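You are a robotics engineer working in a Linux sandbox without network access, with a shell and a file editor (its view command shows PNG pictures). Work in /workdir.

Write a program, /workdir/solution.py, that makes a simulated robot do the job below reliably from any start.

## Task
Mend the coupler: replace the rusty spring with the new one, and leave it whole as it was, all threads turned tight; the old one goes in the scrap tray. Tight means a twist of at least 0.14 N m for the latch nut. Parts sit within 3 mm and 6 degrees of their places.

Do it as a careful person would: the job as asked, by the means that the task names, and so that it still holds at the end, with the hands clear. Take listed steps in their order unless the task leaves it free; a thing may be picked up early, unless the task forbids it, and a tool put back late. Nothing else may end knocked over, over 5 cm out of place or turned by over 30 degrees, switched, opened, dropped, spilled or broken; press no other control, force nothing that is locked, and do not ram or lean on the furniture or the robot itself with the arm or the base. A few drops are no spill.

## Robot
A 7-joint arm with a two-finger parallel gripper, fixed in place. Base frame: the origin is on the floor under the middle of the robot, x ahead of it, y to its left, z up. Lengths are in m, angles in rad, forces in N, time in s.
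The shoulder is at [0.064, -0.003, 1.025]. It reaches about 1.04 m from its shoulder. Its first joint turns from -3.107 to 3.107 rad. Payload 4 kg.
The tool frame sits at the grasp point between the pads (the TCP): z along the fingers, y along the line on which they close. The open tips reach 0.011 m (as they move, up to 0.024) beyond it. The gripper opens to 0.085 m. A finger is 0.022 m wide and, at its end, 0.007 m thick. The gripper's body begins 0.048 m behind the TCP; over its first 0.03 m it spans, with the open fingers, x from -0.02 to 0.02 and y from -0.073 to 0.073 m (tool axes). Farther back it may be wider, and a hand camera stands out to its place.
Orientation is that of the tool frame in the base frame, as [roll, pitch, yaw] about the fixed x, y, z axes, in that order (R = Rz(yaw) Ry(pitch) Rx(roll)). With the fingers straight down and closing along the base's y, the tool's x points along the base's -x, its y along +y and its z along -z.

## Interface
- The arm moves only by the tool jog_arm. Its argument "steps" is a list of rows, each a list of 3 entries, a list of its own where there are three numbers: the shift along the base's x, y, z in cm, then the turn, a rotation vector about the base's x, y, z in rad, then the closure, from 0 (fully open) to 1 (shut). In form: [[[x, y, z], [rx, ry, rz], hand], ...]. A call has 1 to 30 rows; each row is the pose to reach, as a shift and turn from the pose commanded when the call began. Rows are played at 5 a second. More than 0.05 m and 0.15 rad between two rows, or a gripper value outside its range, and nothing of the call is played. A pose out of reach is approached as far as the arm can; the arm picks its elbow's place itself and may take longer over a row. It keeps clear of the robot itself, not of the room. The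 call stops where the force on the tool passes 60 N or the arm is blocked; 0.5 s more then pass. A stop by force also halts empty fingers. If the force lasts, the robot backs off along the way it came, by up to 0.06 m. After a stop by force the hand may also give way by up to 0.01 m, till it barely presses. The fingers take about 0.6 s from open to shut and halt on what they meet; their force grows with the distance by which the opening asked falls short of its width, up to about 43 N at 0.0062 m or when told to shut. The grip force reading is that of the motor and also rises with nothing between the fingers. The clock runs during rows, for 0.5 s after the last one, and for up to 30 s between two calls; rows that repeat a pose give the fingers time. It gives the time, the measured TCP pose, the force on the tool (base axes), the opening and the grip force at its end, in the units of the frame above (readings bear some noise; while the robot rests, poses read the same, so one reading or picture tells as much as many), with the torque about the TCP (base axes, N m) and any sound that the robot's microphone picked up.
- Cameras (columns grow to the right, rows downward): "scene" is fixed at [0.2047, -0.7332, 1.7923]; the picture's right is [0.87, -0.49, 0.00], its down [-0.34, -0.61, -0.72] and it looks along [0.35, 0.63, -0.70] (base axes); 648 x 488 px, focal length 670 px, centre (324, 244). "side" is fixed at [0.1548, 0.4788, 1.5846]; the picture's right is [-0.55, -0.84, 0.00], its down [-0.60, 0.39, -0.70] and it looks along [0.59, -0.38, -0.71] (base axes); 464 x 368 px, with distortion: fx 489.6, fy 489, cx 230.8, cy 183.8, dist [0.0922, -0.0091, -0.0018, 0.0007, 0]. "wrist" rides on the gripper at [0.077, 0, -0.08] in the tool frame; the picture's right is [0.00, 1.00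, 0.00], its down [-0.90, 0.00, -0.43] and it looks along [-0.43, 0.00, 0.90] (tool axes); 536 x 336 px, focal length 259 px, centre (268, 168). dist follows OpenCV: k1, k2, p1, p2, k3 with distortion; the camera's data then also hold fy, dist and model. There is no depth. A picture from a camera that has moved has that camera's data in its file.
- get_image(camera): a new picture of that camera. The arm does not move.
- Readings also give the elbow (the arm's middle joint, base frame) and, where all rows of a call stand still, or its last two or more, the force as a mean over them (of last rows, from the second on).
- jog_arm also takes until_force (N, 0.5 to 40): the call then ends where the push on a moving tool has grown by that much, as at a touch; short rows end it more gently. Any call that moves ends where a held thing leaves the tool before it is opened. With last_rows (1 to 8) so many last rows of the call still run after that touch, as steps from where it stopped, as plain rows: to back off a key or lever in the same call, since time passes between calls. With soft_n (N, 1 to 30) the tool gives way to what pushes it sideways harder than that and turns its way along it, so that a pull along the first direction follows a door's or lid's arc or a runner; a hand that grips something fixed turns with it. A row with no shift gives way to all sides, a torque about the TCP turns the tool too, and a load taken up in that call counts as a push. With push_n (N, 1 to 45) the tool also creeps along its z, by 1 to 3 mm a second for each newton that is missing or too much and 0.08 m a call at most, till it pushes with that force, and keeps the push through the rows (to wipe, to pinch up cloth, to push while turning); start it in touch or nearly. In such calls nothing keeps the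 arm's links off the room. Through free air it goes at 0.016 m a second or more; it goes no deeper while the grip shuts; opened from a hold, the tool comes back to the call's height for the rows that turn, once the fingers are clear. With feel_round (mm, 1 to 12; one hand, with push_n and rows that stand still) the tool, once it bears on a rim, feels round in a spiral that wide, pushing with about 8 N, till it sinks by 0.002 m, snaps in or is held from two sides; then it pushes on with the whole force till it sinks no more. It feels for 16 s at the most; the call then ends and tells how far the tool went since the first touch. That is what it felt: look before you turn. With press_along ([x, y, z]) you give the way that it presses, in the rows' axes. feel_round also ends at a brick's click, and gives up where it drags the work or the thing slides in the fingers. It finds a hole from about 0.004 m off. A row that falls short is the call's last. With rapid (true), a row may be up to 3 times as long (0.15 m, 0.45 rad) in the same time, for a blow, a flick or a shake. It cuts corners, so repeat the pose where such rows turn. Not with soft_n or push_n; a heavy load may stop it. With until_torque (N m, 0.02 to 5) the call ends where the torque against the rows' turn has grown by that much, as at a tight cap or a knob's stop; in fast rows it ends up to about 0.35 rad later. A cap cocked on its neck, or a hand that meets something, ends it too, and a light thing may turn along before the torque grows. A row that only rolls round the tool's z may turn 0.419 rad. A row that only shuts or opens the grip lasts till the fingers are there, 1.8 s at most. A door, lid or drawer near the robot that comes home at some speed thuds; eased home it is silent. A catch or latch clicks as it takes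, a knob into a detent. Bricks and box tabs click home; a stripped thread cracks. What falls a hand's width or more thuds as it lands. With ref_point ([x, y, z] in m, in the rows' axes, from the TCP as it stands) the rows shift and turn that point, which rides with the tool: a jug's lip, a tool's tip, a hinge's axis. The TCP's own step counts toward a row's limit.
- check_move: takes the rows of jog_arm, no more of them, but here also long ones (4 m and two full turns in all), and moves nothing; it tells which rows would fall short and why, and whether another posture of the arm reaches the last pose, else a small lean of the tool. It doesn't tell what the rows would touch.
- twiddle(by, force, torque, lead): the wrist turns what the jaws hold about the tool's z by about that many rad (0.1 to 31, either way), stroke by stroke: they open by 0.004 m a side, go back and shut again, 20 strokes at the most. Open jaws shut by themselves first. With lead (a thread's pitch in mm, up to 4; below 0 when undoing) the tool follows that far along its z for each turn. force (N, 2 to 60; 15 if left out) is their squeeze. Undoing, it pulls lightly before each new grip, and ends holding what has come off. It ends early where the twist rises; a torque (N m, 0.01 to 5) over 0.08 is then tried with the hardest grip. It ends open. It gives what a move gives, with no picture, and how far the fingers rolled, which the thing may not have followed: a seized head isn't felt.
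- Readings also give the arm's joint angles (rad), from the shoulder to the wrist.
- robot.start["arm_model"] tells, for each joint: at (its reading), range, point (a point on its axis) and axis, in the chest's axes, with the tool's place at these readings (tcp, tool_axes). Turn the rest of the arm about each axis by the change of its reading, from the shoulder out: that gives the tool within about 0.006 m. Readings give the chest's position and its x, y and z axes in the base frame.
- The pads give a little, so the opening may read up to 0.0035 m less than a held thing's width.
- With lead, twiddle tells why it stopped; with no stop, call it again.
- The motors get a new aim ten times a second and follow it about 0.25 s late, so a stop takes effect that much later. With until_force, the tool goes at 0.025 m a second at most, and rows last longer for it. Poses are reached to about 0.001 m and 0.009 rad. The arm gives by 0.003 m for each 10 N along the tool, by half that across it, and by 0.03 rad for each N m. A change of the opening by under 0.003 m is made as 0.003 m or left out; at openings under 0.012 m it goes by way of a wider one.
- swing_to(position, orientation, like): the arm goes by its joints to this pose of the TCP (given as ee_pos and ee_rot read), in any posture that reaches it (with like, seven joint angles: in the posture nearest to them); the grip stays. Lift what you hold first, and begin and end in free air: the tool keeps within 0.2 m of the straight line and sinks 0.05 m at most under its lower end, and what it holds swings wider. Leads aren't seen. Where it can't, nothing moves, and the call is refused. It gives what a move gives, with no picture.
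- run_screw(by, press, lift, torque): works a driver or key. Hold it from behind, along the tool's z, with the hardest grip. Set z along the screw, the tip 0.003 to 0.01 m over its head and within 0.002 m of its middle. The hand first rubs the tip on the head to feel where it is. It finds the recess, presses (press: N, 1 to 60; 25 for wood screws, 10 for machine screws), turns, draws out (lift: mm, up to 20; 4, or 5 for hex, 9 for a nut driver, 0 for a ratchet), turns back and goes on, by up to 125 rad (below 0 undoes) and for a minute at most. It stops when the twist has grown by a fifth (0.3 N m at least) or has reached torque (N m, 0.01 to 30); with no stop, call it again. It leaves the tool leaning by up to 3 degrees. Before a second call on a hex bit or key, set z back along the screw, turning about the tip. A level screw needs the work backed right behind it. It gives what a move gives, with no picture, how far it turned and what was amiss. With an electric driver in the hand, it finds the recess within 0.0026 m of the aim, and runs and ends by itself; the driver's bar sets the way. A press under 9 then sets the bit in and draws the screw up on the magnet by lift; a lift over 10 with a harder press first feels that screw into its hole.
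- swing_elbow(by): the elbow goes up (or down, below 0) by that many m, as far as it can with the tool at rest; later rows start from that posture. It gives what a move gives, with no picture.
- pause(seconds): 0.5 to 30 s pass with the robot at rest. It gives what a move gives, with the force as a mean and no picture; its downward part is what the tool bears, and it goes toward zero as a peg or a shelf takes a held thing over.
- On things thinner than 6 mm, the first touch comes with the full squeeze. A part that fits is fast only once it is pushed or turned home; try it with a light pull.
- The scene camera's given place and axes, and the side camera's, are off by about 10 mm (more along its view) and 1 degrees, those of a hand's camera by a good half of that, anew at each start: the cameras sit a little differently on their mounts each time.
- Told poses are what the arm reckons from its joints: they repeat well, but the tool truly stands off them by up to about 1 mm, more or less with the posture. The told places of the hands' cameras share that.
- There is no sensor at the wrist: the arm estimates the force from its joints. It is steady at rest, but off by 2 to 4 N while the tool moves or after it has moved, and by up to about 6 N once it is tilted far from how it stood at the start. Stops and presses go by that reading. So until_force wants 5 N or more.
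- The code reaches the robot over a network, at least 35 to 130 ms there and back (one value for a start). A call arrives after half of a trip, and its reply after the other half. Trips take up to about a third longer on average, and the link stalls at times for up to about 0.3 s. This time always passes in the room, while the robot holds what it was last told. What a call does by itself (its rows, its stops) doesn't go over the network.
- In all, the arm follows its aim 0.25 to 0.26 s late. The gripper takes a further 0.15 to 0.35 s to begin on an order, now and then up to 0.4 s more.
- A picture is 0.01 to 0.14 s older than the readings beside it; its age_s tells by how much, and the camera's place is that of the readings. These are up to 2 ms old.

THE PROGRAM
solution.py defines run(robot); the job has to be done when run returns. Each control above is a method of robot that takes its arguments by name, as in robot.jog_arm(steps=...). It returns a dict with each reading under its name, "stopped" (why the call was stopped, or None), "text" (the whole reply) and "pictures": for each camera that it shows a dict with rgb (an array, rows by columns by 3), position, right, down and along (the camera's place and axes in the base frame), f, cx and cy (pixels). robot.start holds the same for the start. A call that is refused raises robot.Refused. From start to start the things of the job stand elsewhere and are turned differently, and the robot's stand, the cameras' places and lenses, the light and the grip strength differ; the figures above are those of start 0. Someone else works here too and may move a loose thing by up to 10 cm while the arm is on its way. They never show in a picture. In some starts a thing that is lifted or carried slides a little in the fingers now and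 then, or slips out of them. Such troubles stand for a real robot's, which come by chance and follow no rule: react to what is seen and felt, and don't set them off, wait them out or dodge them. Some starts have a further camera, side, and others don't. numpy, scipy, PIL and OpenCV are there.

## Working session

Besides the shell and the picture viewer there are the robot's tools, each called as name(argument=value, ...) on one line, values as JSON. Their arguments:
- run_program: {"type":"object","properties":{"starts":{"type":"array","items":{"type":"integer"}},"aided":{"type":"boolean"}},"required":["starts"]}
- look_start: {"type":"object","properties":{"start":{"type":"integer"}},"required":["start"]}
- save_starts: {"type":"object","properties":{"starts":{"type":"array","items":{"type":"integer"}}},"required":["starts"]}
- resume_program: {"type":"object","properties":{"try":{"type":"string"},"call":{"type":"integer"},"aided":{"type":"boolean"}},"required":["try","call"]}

Start 0 reads:
time_s: 0.0
ee_pos: [0.2478, 0.2836, 1.1402]
ee_rot: [3.14, -0.002, 3.138]
force: [0.1, 0.1, 0.1]
ft_torque: [-0.03, -0.04, 0.01]
gripper_width: 0.0851
finger_force: 0.2
joint angles: [0.944, 0.063, -0.038, 1.492, 0.0, 1.587, 2.155]
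elbow: [0.0798, 0.018, 1.4451]
chest position: [0.0, -0.0, 1.0249]
chest axes: [[1.0, 0.0004, 0.0], [-0.0004, 1.0, 0.0], [0.0, 0.0, 1.0]]
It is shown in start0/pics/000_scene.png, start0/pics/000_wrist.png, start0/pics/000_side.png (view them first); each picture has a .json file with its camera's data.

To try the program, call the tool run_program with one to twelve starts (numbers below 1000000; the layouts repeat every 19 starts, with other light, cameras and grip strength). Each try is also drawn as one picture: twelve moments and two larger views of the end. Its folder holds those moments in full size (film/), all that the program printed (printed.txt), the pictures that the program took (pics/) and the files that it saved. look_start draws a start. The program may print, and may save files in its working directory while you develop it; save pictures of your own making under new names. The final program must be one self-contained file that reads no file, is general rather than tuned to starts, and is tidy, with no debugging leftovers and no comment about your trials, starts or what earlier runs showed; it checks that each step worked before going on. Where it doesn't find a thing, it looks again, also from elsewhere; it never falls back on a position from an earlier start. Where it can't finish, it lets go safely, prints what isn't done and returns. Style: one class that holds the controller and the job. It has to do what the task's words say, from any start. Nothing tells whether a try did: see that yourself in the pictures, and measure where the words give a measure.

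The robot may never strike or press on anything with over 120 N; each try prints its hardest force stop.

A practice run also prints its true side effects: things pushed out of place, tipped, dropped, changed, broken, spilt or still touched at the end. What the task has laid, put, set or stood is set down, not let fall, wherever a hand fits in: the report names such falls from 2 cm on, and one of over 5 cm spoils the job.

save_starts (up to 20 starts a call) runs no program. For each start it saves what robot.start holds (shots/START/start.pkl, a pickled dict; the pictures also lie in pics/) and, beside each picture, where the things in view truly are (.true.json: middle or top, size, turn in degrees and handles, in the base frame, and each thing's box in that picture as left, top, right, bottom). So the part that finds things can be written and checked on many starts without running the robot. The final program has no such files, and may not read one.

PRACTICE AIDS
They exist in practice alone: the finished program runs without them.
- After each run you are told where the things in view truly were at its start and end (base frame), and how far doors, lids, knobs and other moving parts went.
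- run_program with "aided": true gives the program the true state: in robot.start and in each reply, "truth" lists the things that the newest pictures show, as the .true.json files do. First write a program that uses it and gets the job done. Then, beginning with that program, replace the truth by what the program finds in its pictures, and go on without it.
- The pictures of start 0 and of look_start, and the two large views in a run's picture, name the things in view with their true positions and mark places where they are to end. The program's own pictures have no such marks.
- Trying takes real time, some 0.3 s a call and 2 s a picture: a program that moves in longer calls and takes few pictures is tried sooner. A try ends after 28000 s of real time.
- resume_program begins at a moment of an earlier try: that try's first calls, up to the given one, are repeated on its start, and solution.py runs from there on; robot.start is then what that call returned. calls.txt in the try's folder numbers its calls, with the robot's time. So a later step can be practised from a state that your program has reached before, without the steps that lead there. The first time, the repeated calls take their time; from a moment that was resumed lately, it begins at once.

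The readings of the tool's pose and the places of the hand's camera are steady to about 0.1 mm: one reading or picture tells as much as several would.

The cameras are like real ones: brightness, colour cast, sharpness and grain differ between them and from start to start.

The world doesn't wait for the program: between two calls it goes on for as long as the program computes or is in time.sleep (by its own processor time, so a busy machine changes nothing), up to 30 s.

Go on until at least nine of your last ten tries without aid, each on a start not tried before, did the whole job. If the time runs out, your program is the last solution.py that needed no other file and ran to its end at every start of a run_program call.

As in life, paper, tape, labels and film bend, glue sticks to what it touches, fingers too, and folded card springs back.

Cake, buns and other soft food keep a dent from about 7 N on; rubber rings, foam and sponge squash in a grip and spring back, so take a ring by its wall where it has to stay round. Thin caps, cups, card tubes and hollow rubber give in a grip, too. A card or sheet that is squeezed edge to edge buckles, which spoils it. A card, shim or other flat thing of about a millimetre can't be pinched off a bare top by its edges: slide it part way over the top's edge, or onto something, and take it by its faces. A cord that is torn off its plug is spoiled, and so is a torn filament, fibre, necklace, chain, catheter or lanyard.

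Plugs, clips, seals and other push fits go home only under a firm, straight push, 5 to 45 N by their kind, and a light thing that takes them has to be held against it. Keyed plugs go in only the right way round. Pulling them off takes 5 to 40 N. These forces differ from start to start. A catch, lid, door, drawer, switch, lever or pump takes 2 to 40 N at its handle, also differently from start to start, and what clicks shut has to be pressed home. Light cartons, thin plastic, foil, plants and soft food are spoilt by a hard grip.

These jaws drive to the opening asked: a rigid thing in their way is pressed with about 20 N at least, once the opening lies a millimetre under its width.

```bash
cd /workdir; ls -laR . | head -50; for f in start0/pics/*.json; do echo $f; cat $f; echo; done; nproc; free -g; python3 -c "import cv2, scipy, numpy; print(cv2.__version__, scipy.__version__, numpy.__version__)"
```

```text
.:
total 16
drwxr-xr-x  4 agent agent 4096 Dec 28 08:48 .
drwxr-xr-x 22 root  root  4096 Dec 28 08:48 ..
drwxr-xr-x  2 agent agent 4096 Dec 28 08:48 pics
drwxr-xr-x  3 agent agent 4096 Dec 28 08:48 start0

./pics:
total 8
drwxr-xr-x 2 agent agent 4096 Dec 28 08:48 .
drwxr-xr-x 4 agent agent 4096 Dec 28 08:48 ..

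./start0:
total 12
drwxr-xr-x 3 agent agent 4096 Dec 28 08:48 .
drwxr-xr-x 4 agent agent 4096 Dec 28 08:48 ..
drwxr-xr-x 2 agent agent 4096 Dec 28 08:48 pics

./start0/pics:
total 984
drwxr-xr-x 2 agent agent   4096 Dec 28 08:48 .
drwxr-xr-x 3 agent agent   4096 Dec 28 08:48 ..
-rw-r--r-- 1 agent agent    198 Jan  1  1970 000_scene.json
-rw-r--r-- 1 agent agent 481112 Jan  1  1970 000_scene.png
-rw-r--r-- 1 agent agent    277 Jan  1  1970 000_side.json
-rw-r--r-- 1 agent agent 263479 Jan  1  1970 000_side.png
-rw-r--r-- 1 agent agent    195 Jan  1  1970 000_wrist.json
-rw-r--r-- 1 agent agent 234045 Jan  1  1970 000_wrist.png
start0/pics/000_scene.json
{"position": [0.2047, -0.7332, 1.7923], "right": [0.8735, -0.4868, 0.0], "down": [-0.3395, -0.6093, -0.7166], "along": [0.3488, 0.626, -0.6975], "f": 670.4, "cx": 324.0, "cy": 244.0, "age_s": 0.028}
start0/pics/000_side.json
{"position": [0.1548, 0.4788, 1.5846], "right": [-0.5457, -0.838, 0.0], "down": [-0.5952, 0.3876, -0.7039], "along": [0.5899, -0.3841, -0.7103], "f": 489.6, "cx": 230.8, "cy": 183.8, "fy": 489.0, "dist": [0.0922, -0.0091, -0.0018, 0.0007, 0], "model": "radial", "age_s": 0.034}
start0/pics/000_wrist.json
{"position": [0.172, 0.2836, 1.2209], "right": [0.0023, 1.0, 0.0001], "down": [0.9036, -0.0021, 0.4284], "along": [0.4284, -0.0009, -0.9036], "f": 259.4, "cx": 268.0, "cy": 168.0, "age_s": 0.042}
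2
               total        used        free      shared  buff/cache   available
Mem:               3           0           3           0           0           3
Swap:              0           0           0
4.12.0 1.16.1 2.3.5
```

View /workdir/start0/pics/000_scene.png

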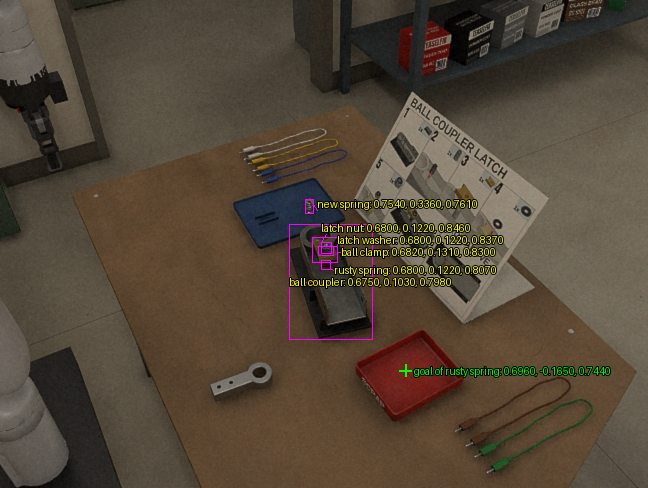

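View /workdir/start0/pics/000_wrist.png

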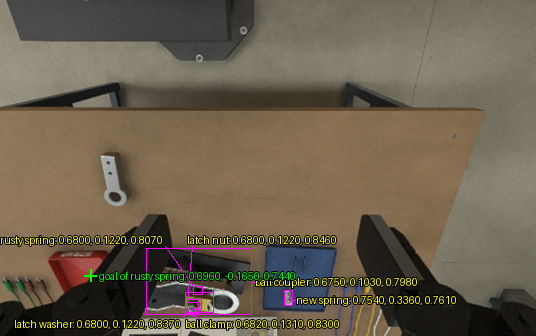

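View /workdir/start0/pics/000_side.png

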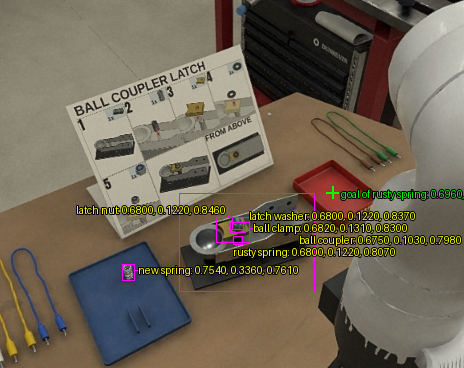

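save_starts(starts=[0,1,2,3,4,5,6,7,8,9,10,11,12,13,14,15,16,17,18])

```text
shots/0: start.pkl, pics/000_scene.true.json, pics/000_wrist.true.json, pics/000_side.true.json
shots/1: start.pkl, pics/000_scene.true.json, pics/000_wrist.true.json, pics/000_side.true.json
shots/2: start.pkl, pics/000_scene.true.json, pics/000_wrist.true.json, pics/000_side.true.json
shots/3: start.pkl, pics/000_scene.true.json, pics/000_wrist.true.json, pics/000_side.true.json
shots/4: start.pkl, pics/000_scene.true.json, pics/000_wrist.true.json, pics/000_side.true.json
shots/5: start.pkl, pics/000_scene.true.json, pics/000_wrist.true.json, pics/000_side.true.json
shots/6: start.pkl, pics/000_scene.true.json, pics/000_wrist.true.json, pics/000_side.true.json
shots/7: start.pkl, pics/000_scene.true.json, pics/000_wrist.true.json, pics/000_side.true.json
shots/8: start.pkl, pics/000_scene.true.json, pics/000_wrist.true.json, pics/000_side.true.json
shots/9: start.pkl, pics/000_scene.true.json, pics/000_wrist.true.json, pics/000_side.true.json
shots/10: start.pkl, pics/000_scene.true.json, pics/000_wrist.true.json, pics/000_side.true.json
shots/11: start.pkl, pics/000_scene.true.json, pics/000_wrist.true.json, pics/000_side.true.json
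shots/12: start.pkl, pics/000_scene.true.json, pics/000_wrist.true.json, pics/000_side.true.json
shots/13: start.pkl, pics/000_scene.true.json, pics/000_wrist.true.json, pics/000_side.true.json
shots/14: start.pkl, pics/000_scene.true.json, pics/000_wrist.true.json, pics/000_side.true.json
shots/15: start.pkl, pics/000_scene.true.json, pics/000_wrist.true.json, pics/000_side.true.json
shots/16: start.pkl, pics/000_scene.true.json, pics/000_wrist.true.json, pics/000_side.true.json
shots/17: start.pkl, pics/000_scene.true.json, pics/000_wrist.true.json, pics/000_side.true.json
shots/18: start.pkl, pics/000_scene.true.json, pics/000_wrist.true.json, pics/000_side.true.json
```

```bash
cd /workdir; ls shots/0 shots/0/pics; cat shots/0/pics/000_scene.true.json; echo; python3 -c "
import pickle
d=pickle.load(open('shots/0/start.pkl','rb'))
for k,v in d.items():
    if k=='pictures':
        for c,p in v.items(): print(c,{a:(b if a!='rgb' else b.shape) for a,b in p.items()})
    else: print(k,repr(v))
"
```

```text
shots/0:
pics
start.pkl

shots/0/pics:
000_scene.json
000_scene.png
000_scene.true.json
000_side.json
000_side.png
000_side.true.json
000_wrist.json
000_wrist.png
000_wrist.true.json
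{"time_s": 0.0, "things": [{"name": "ball coupler", "centre": [0.675, 0.103, 0.798], "size": [0.26, 0.11, 0.117], "yaw": -103.0, "tilt": 0, "foot_top_z": [0.74, 0.857], "box": [289, 224, 372, 339]}, {"name": "new spring", "centre": [0.754, 0.336, 0.761], "size": [0.018, 0.017, 0.034], "yaw": -93.0, "tilt": 0, "foot_top_z": [0.744, 0.778], "box": [305, 199, 313, 213]}, {"name": "ball clamp", "centre": [0.682, 0.131, 0.83], "size": [0.055, 0.038, 0.012], "yaw": -103.0, "tilt": 0, "foot_top_z": [0.824, 0.836], "box": [312, 237, 337, 262]}, {"name": "latch washer", "centre": [0.68, 0.122, 0.837], "size": [0.03, 0.03, 0.003], "yaw": -103.0, "tilt": 0, "foot_top_z": [0.836, 0.839], "box": [318, 246, 333, 255]}, {"name": "latch nut", "centre": [0.68, 0.122, 0.846], "size": [0.019, 0.022, 0.014], "yaw": -103.0, "tilt": 0, "foot_top_z": [0.839, 0.853], "box": [321, 242, 331, 253]}, {"name": "rusty spring", "centre": [0.68, 0.122, 0.807], "size": [0.018, 0.017, 0.034], "yaw": -103.0, "tilt": 0, "foot_top_z": [0.79, 0.824], "box": [321, 260, 330, 269]}, {"name": "scrap", "top": [0.696, -0.165, 0.744], "size": [0.116, 0.146], "yaw": -88.0}]}
stopped None
text 'time_s: 0.0\nee_pos: [0.2478, 0.2836, 1.1402]\nee_rot: [3.14, -0.002, 3.138]\nforce: [0.1, 0.1, 0.1]\nft_torque: [-0.03, -0.04, 0.01]\ngripper_width: 0.0851\nfinger_force: 0.2\njoint angles: [0.944, 0.063, -0.038, 1.492, 0.0, 1.587, 2.155]\nelbow: [0.0798, 0.018, 1.4451]\nchest position: [0.0, -0.0, 1.0249]\nchest axes: [[1.0, 0.0004, 0.0], [-0.0004, 1.0, 0.0], [0.0, 0.0, 1.0]]'
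time_s 0.0
ee_pos [0.2478, 0.2836, 1.1402]
ee_rot [3.14, -0.002, 3.138]
force [0.1, 0.1, 0.1]
ft_torque [-0.03, -0.04, 0.01]
gripper_width 0.0851
finger_force 0.2
joint angles [0.944, 0.063, -0.038, 1.492, 0.0, 1.587, 2.155]
elbow [0.0798, 0.018, 1.4451]
chest position [0.0, -0.0, 1.0249]
chest axes [[1.0, 0.0004, 0.0], [-0.0004, 1.0, 0.0], [0.0, 0.0, 1.0]]
scene {'position': array([ 0.2047, -0.7332,  1.7923]), 'right': array([ 0.8735, -0.4868,  0.    ]), 'down': array([-0.3395, -0.6093, -0.7166]), 'along': array([ 0.3488,  0.626 , -0.6975]), 'f': 670.4, 'cx': 324.0, 'cy': 244.0, 'age_s': 0.028, 'rgb': (488, 648, 3)}
wrist {'position': array([0.172 , 0.2836, 1.2209]), 'right': array([2.3e-03, 1.0e+00, 1.0e-04]), 'down': array([ 0.9036, -0.0021,  0.4284]), 'along': array([ 4.284e-01, -9.000e-04, -9.036e-01]), 'f': 259.4, 'cx': 268.0, 'cy': 168.0, 'age_s': 0.042, 'rgb': (336, 536, 3)}
side {'position': array([0.1548, 0.4788, 1.5846]), 'right': array([-0.5457, -0.838 ,  0.    ]), 'down': array([-0.5952,  0.3876, -0.7039]), 'along': array([ 0.5899, -0.3841, -0.7103]), 'f': 489.6, 'cx': 230.8, 'cy': 183.8, 'fy': 489.0, 'dist': array([ 0.0922, -0.0091, -0.0018,  0.0007,  0.    ]), 'model': 'radial', 'age_s': 0.034, 'rgb': (368, 464, 3)}
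arm_model {'at': [0.94335, 0.06231, -0.03927, 1.49295, 0.00035, 1.58616, 2.15601], 'range': [[-3.05433, 3.05433], [-2.19911, 2.19911], [-3.05433, 3.05433], [0.03491, 2.53073], [-3.05433, 3.05433], [-2.04204, 2.04204], [-3.05433, 3.05433]], 'point': [[0.06, 0.0, -0.1284], [0.0644, -0.0032, 0.0], [0.0772, 0.0037, 0.21], [0.0796, 0.0178, 0.42], [0.1899, 0.1948, 0.4232], [0.2486, 0.283, 0.4249], [0.2482, 0.2833, 0.2574]], 'axis': [[0.0, 0.0, 1.0], [-0.8096, 0.587, 0.0], [-0.0366, -0.0504, -0.9981], [-0.8319, 0.5549, 0.0024], [-0.5549, -0.8318, -0.0156], [-0.8319, 0.5549, 0.0021], [0.0016, -0.0013, 1.0]], 'slides': [False, False, False, False, False, False, False], 'tcp': [0.2479, 0.2835, 0.1154], 'tool_axes': [[-1.0, 0.0031, 0.0016], [0.0031, 1.0, 0.0013], [-0.0016, 0.0013, -1.0]]}
```

```bash
cd /workdir; python3 -c "
import json,pickle
for s in range(19):
    d=pickle.load(open(f'shots/{s}/start.pkl','rb'))
    print(s, d['ee_pos'], d['ee_rot'], {c:(p['rgb'].shape, round(p['f']), p['position']) for c,p in d['pictures'].items()})
    t=json.load(open(f'shots/{s}/pics/000_scene.true.json'))
    print('   ',json.dumps(t)[:100])
"
python3 -c "
import cv2, numpy as np
ims=[cv2.resize(cv2.imread(f'shots/{s}/pics/000_scene.png'),(486,366),interpolation=cv2.INTER_AREA) for s in range(19)]
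ims.append(np.zeros_like(ims[0]))
import os; os.makedirs('v',exist_ok=True)
cv2.imwrite('v/a.png',np.vstack([np.hstack(ims[i*3:i*3+3]) for i in range(3)]))
cv2.imwrite('v/b.png',np.vstack([np.hstack(ims[9+i*3:9+i*3+3]) for i in range(3)]))
"
```

```text
0 [0.2478, 0.2836, 1.1402] [3.14, -0.002, 3.138] {'scene': ((488, 648, 3), 670, array([ 0.2047, -0.7332,  1.7923])), 'wrist': ((336, 536, 3), 259, array([0.172 , 0.2836, 1.2209])), 'side': ((368, 464, 3), 490, array([0.1548, 0.4788, 1.5846]))}
    {"time_s": 0.0, "things": [{"name": "ball coupler", "centre": [0.675, 0.103, 0.798], "size": [0.26, 
1 [0.4608, 0.0046, 1.1071] [3.14, 0.002, -3.14] {'scene': ((488, 648, 3), 670, array([ 1.3861, -0.0369,  1.6842])), 'wrist': ((336, 536, 3), 259, array([0.3827, 0.0047, 1.1876])), 'side': ((368, 464, 3), 453, array([ 0.4758, -1.0948,  1.4734]))}
    {"time_s": 0.0, "things": [{"name": "ball coupler", "centre": [0.463, -0.444, 0.798], "size": [0.26,
2 [0.1894, 0.3247, 1.1366] [3.141, 0.0, 3.142] {'scene': ((488, 648, 3), 557, array([0.8919, 0.9147, 1.4558])), 'wrist': ((336, 536, 3), 259, array([0.1129, 0.3253, 1.2169])), 'side': ((368, 464, 3), 490, array([ 1.1291, -0.4293,  1.7379]))}
    {"time_s": 0.0, "things": [{"name": "ball coupler", "centre": [0.644, 0.268, 0.798], "size": [0.26, 
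3 [0.2414, 0.3638, 1.083] [3.14, 0.0, -3.142] {'scene': ((488, 648, 3), 670, array([0.2616, 1.372 , 1.7436])), 'wrist': ((336, 536, 3), 259, array([0.1639, 0.3642, 1.1632])), 'side': ((368, 464, 3), 490, array([1.2393, 0.3838, 1.7436]))}
    {"time_s": 0.0, "things": [{"name": "ball coupler", "centre": [0.451, 0.527, 0.798], "size": [0.26, 
4 [0.3234, -0.2806, 1.1217] [3.141, 0.0, 3.141] {'scene': ((488, 648, 3), 670, array([1.1342, 0.6863, 1.5072])), 'wrist': ((336, 536, 3), 259, array([ 0.2457, -0.2802,  1.2019])), 'side': ((368, 464, 3), 426, array([ 1.0582, -0.7661,  1.3396]))}
    {"time_s": 0.0, "things": [{"name": "ball coupler", "centre": [0.644, -0.254, 0.798], "size": [0.26,
5 [0.4503, 0.0961, 1.0974] [3.141, 0.002, -3.14] {'scene': ((488, 648, 3), 591, array([0.4234, 0.9668, 1.5206])), 'wrist': ((336, 536, 3), 259, array([0.373 , 0.0954, 1.1779])), 'side': ((368, 464, 3), 376, array([0.986 , 0.329 , 1.6023]))}
    {"time_s": 0.0, "things": [{"name": "ball coupler", "centre": [0.59, 0.41, 0.798], "size": [0.26, 0.
6 [0.4695, 0.2742, 1.0866] [3.142, 0.002, -3.141] {'scene': ((488, 648, 3), 617, array([0.9969, 0.5656, 1.459 ])), 'wrist': ((336, 536, 3), 259, array([0.3933, 0.2736, 1.1672])), 'side': ((368, 464, 3), 490, array([ 1.2368, -0.6586,  1.8031]))}
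    {"time_s": 0.0, "things": [{"name": "ball coupler", "centre": [0.63, -0.086, 0.798], "size": [0.26, 
7 [0.3609, -0.2785, 1.0517] [-3.141, 0.0, 3.141] {'scene': ((488, 648, 3), 603, array([ 1.0652, -0.3708,  1.5437])), 'wrist': ((336, 536, 3), 259, array([ 0.2844, -0.2778,  1.1324])), 'side': ((368, 464, 3), 465, array([ 0.3966, -1.0587,  1.4886]))}
    {"time_s": 0.0, "things": [{"name": "ball coupler", "centre": [0.511, -0.481, 0.798], "size": [0.26,
8 [0.5014, -0.2091, 1.0475] [-3.142, -0.002, -3.142] {'scene': ((488, 648, 3), 617, array([1.0079, 0.5803, 1.4737])), 'wrist': ((336, 536, 3), 259, array([ 0.4249, -0.2098,  1.1279])), 'side': ((368, 464, 3), 455, array([ 0.9345, -0.5794,  1.4924]))}
    {"time_s": 0.0, "things": [{"name": "ball coupler", "centre": [0.708, -0.048, 0.798], "size": [0.26,
9 [0.4818, 0.25, 1.0573] [3.141, -0.002, -3.14] {'scene': ((488, 648, 3), 596, array([0.3945, 1.1645, 1.4589])), 'wrist': ((336, 536, 3), 259, array([0.4051, 0.2508, 1.138 ])), 'side': ((368, 464, 3), 490, array([0.3482, 1.4437, 2.212 ]))}
    {"time_s": 0.0, "things": [{"name": "ball coupler", "centre": [0.47, 0.496, 0.798], "size": [0.26, 0
10 [-0.0621, -0.4385, 1.0751] [-3.141, 0.0, -3.14] {'scene': ((488, 648, 3), 592, array([ 1.1357, -0.4819,  1.373 ])), 'wrist': ((336, 536, 3), 259, array([-0.1386, -0.4377,  1.1543])), 'side': ((368, 464, 3), 490, array([ 0.3238, -1.5293,  1.5416]))}
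    {"time_s": 0.0, "things": [{"name": "ball coupler", "centre": [0.389, -0.513, 0.798], "size": [0.26,
11 [0.4546, -0.027, 1.0504] [3.14, 0.002, -3.141] {'scene': ((488, 648, 3), 670, array([ 1.0399, -0.5485,  1.4276])), 'wrist': ((336, 536, 3), 259, array([ 0.3771, -0.0275,  1.1307])), 'side': ((368, 464, 3), 490, array([1.2245, 0.7613, 1.6352]))}
    {"time_s": 0.0, "things": [{"name": "ball coupler", "centre": [0.659, -0.038, 0.798], "size": [0.26,
12 [-0.036, -0.4581, 1.0448] [-3.142, -0.002, -3.142] {'scene': ((488, 648, 3), 670, array([ 1.3155, -0.274 ,  1.7293])), 'wrist': ((336, 536, 3), 259, array([-0.1122, -0.4586,  1.1256])), 'side': ((368, 464, 3), 490, array([ 0.2226, -1.4194,  1.7094]))}
    {"time_s": 0.0, "things": [{"name": "ball coupler", "centre": [0.421, -0.533, 0.798], "size": [0.26,
13 [0.2969, 0.2311, 1.1248] [3.141, 0.0, -3.142] {'scene': ((488, 648, 3), 548, array([0.8703, 0.8412, 1.4968])), 'wrist': ((336, 536, 3), 259, array([0.2207, 0.2314, 1.2054])), 'side': ((368, 464, 3), 490, array([ 1.0482, -0.2328,  1.8719]))}
    {"time_s": 0.0, "things": [{"name": "ball coupler", "centre": [0.638, 0.255, 0.798], "size": [0.26, 
14 [0.4523, 0.0854, 1.1038] [-3.141, 0.002, 3.14] {'scene': ((488, 648, 3), 597, array([1.0038, 0.5202, 1.5452])), 'wrist': ((336, 536, 3), 259, array([0.3758, 0.0855, 1.1843])), 'side': ((368, 464, 3), 490, array([1.2826, 0.8914, 2.1352]))}
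    {"time_s": 0.0, "things": [{"name": "ball coupler", "centre": [0.667, 0.051, 0.798], "size": [0.26, 
15 [0.4229, -0.1807, 1.1117] [-3.142, 0.0, -3.142] {'scene': ((488, 648, 3), 670, array([ 1.4069, -0.4724,  1.6201])), 'wrist': ((336, 536, 3), 259, array([ 0.347 , -0.18  ,  1.1926])), 'side': ((368, 464, 3), 459, array([ 0.2325, -1.1549,  1.4186]))}
    {"time_s": 0.0, "things": [{"name": "ball coupler", "centre": [0.417, -0.57, 0.798], "size": [0.26, 
16 [0.2611, 0.2704, 1.1341] [-3.139, -0.004, -3.141] {'scene': ((488, 648, 3), 562, array([1.0151, 0.4701, 1.5932])), 'wrist': ((336, 536, 3), 259, array([0.1837, 0.271 , 1.2149])), 'side': ((368, 464, 3), 400, array([ 1.0696, -0.4343,  1.4235]))}
    {"time_s": 0.0, "things": [{"name": "ball coupler", "centre": [0.677, 0.045, 0.798], "size": [0.26, 
17 [0.2791, 0.3647, 1.0736] [-3.138, 0.0, -3.142] {'scene': ((488, 648, 3), 558, array([0.8816, 0.7855, 1.4374])), 'wrist': ((336, 536, 3), 259, array([0.203 , 0.3652, 1.1539])), 'side': ((368, 464, 3), 415, array([ 1.0179, -0.2919,  1.4377]))}
    {"time_s": 0.0, "things": [{"name": "ball coupler", "centre": [0.648, 0.151, 0.798], "size": [0.26, 
18 [0.3886, 0.2457, 1.124] [-3.142, 0.0, 3.142] {'scene': ((488, 648, 3), 670, array([1.2692, 0.9496, 1.6775])), 'wrist': ((336, 536, 3), 259, array([0.3112, 0.2463, 1.2045])), 'side': ((368, 464, 3), 450, array([ 0.9183, -0.2712,  1.4562]))}
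    {"time_s": 0.0, "things": [{"name": "ball coupler", "centre": [0.675, 0.273, 0.798], "size": [0.26, 
```

View /workdir/v/a.png

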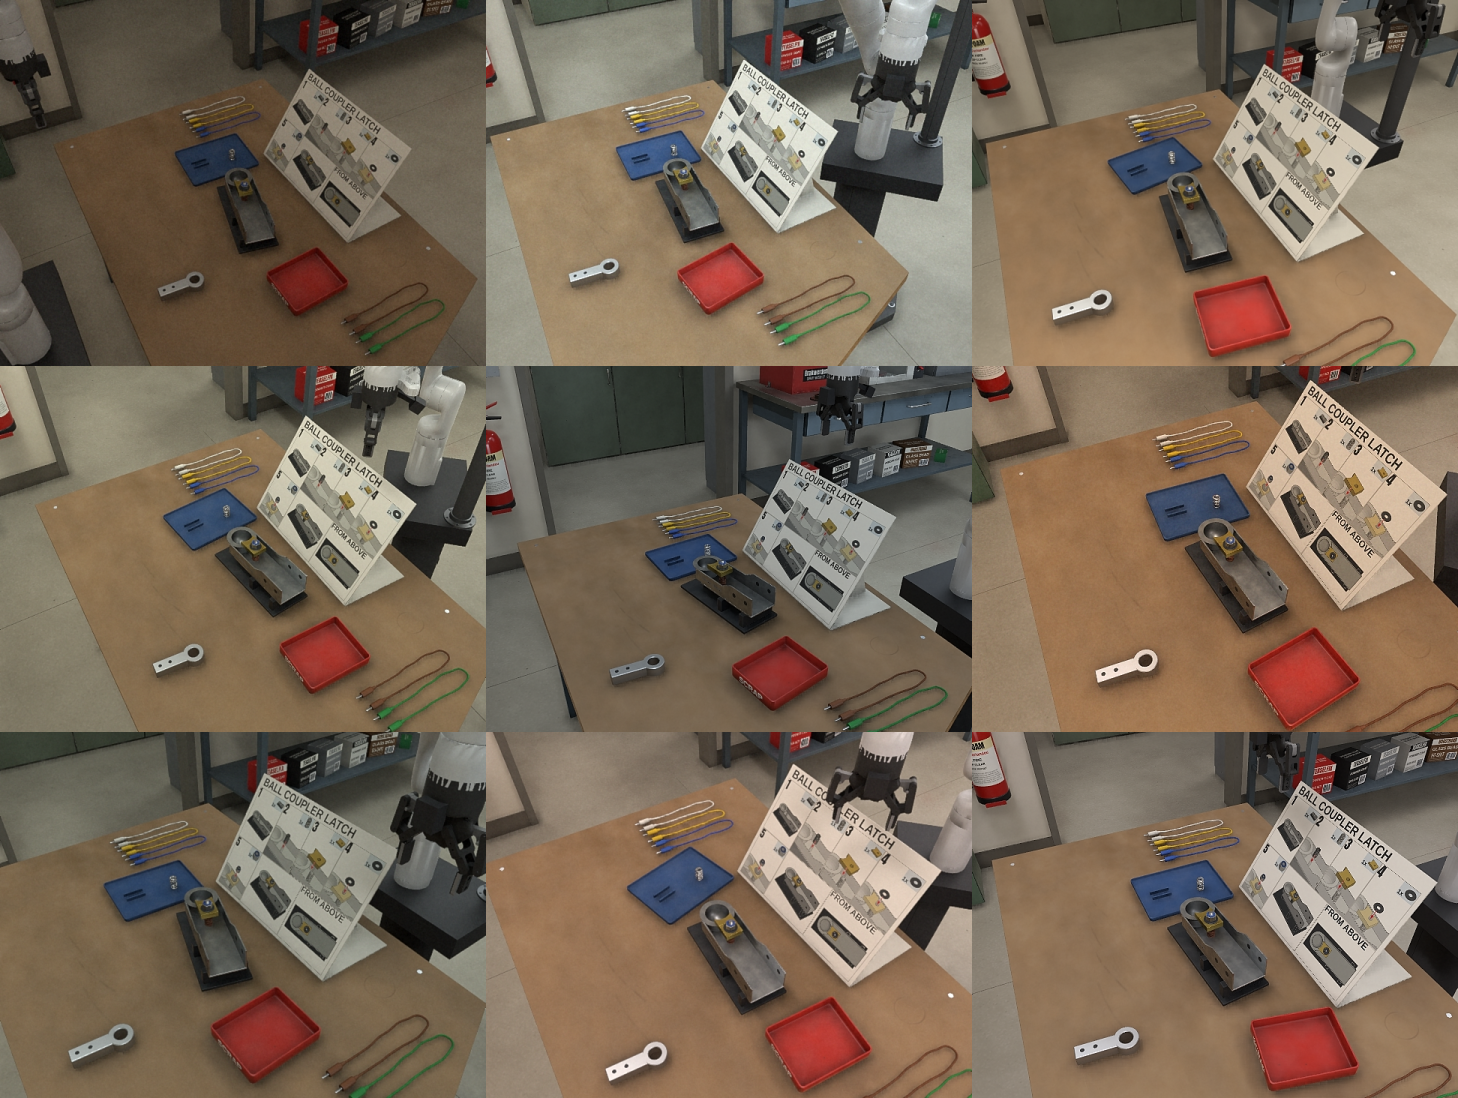

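View /workdir/v/b.png

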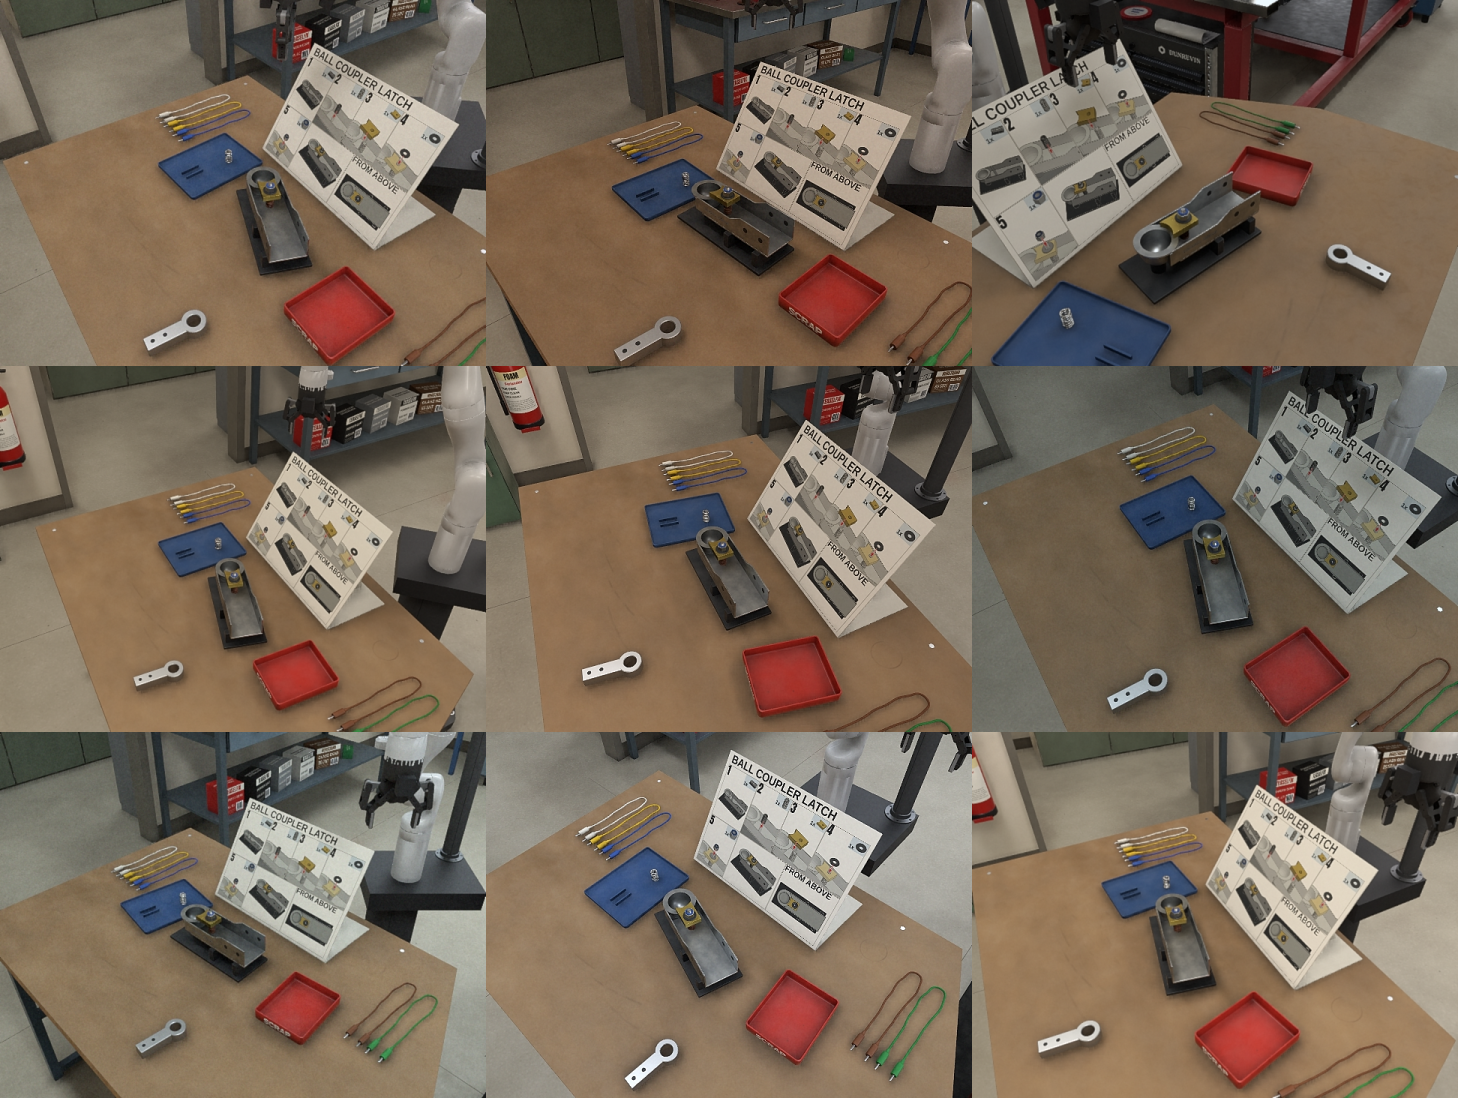

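```bash
cd /workdir; python3 -c "
import json,pickle
for s in range(19):
    T={}
    for c in ['scene','side','wrist']:
        t=json.load(open(f'shots/{s}/pics/000_{c}.true.json'))
        for th in t['things']: T[th['name']]=th
    print(s)
    for n,th in T.items():
        if s<3 or n in ('ball coupler','new spring','scrap','latch nut'):
            print('   ',n,th.get('centre',th.get('top')),th['size'],th['yaw'],th.get('foot_top_z',''))
"
```

```text
0
    ball coupler [0.675, 0.103, 0.798] [0.26, 0.11, 0.117] -103.0 [0.74, 0.857]
    new spring [0.754, 0.336, 0.761] [0.018, 0.017, 0.034] -93.0 [0.744, 0.778]
    ball clamp [0.682, 0.131, 0.83] [0.055, 0.038, 0.012] -103.0 [0.824, 0.836]
    latch washer [0.68, 0.122, 0.837] [0.03, 0.03, 0.003] -103.0 [0.836, 0.839]
    latch nut [0.68, 0.122, 0.846] [0.019, 0.022, 0.014] -103.0 [0.839, 0.853]
    rusty spring [0.68, 0.122, 0.807] [0.018, 0.017, 0.034] -103.0 [0.79, 0.824]
    scrap [0.696, -0.165, 0.744] [0.116, 0.146] -88.0 
1
    ball coupler [0.463, -0.444, 0.798] [0.26, 0.11, 0.117] 40.0 [0.74, 0.857]
    new spring [0.258, -0.568, 0.761] [0.018, 0.017, 0.034] 43.0 [0.744, 0.778]
    ball clamp [0.44, -0.463, 0.83] [0.055, 0.038, 0.012] 40.0 [0.824, 0.836]
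    latch washer [0.448, -0.457, 0.837] [0.03, 0.03, 0.003] 40.0 [0.836, 0.839]
    latch nut [0.448, -0.457, 0.846] [0.019, 0.022, 0.014] 40.0 [0.839, 0.853]
    rusty spring [0.448, -0.457, 0.807] [0.018, 0.017, 0.034] 40.0 [0.79, 0.824]
    scrap [0.674, -0.282, 0.744] [0.116, 0.146] 53.0 Traceback (most recent call last):
  File "<string>", line 11, in <module>
    print('   ',n,th.get('centre',th.get('top')),th['size'],th['yaw'],th.get('foot_top_z',''))
                                                 ~~^^^^^^^^
KeyError: 'size'
```

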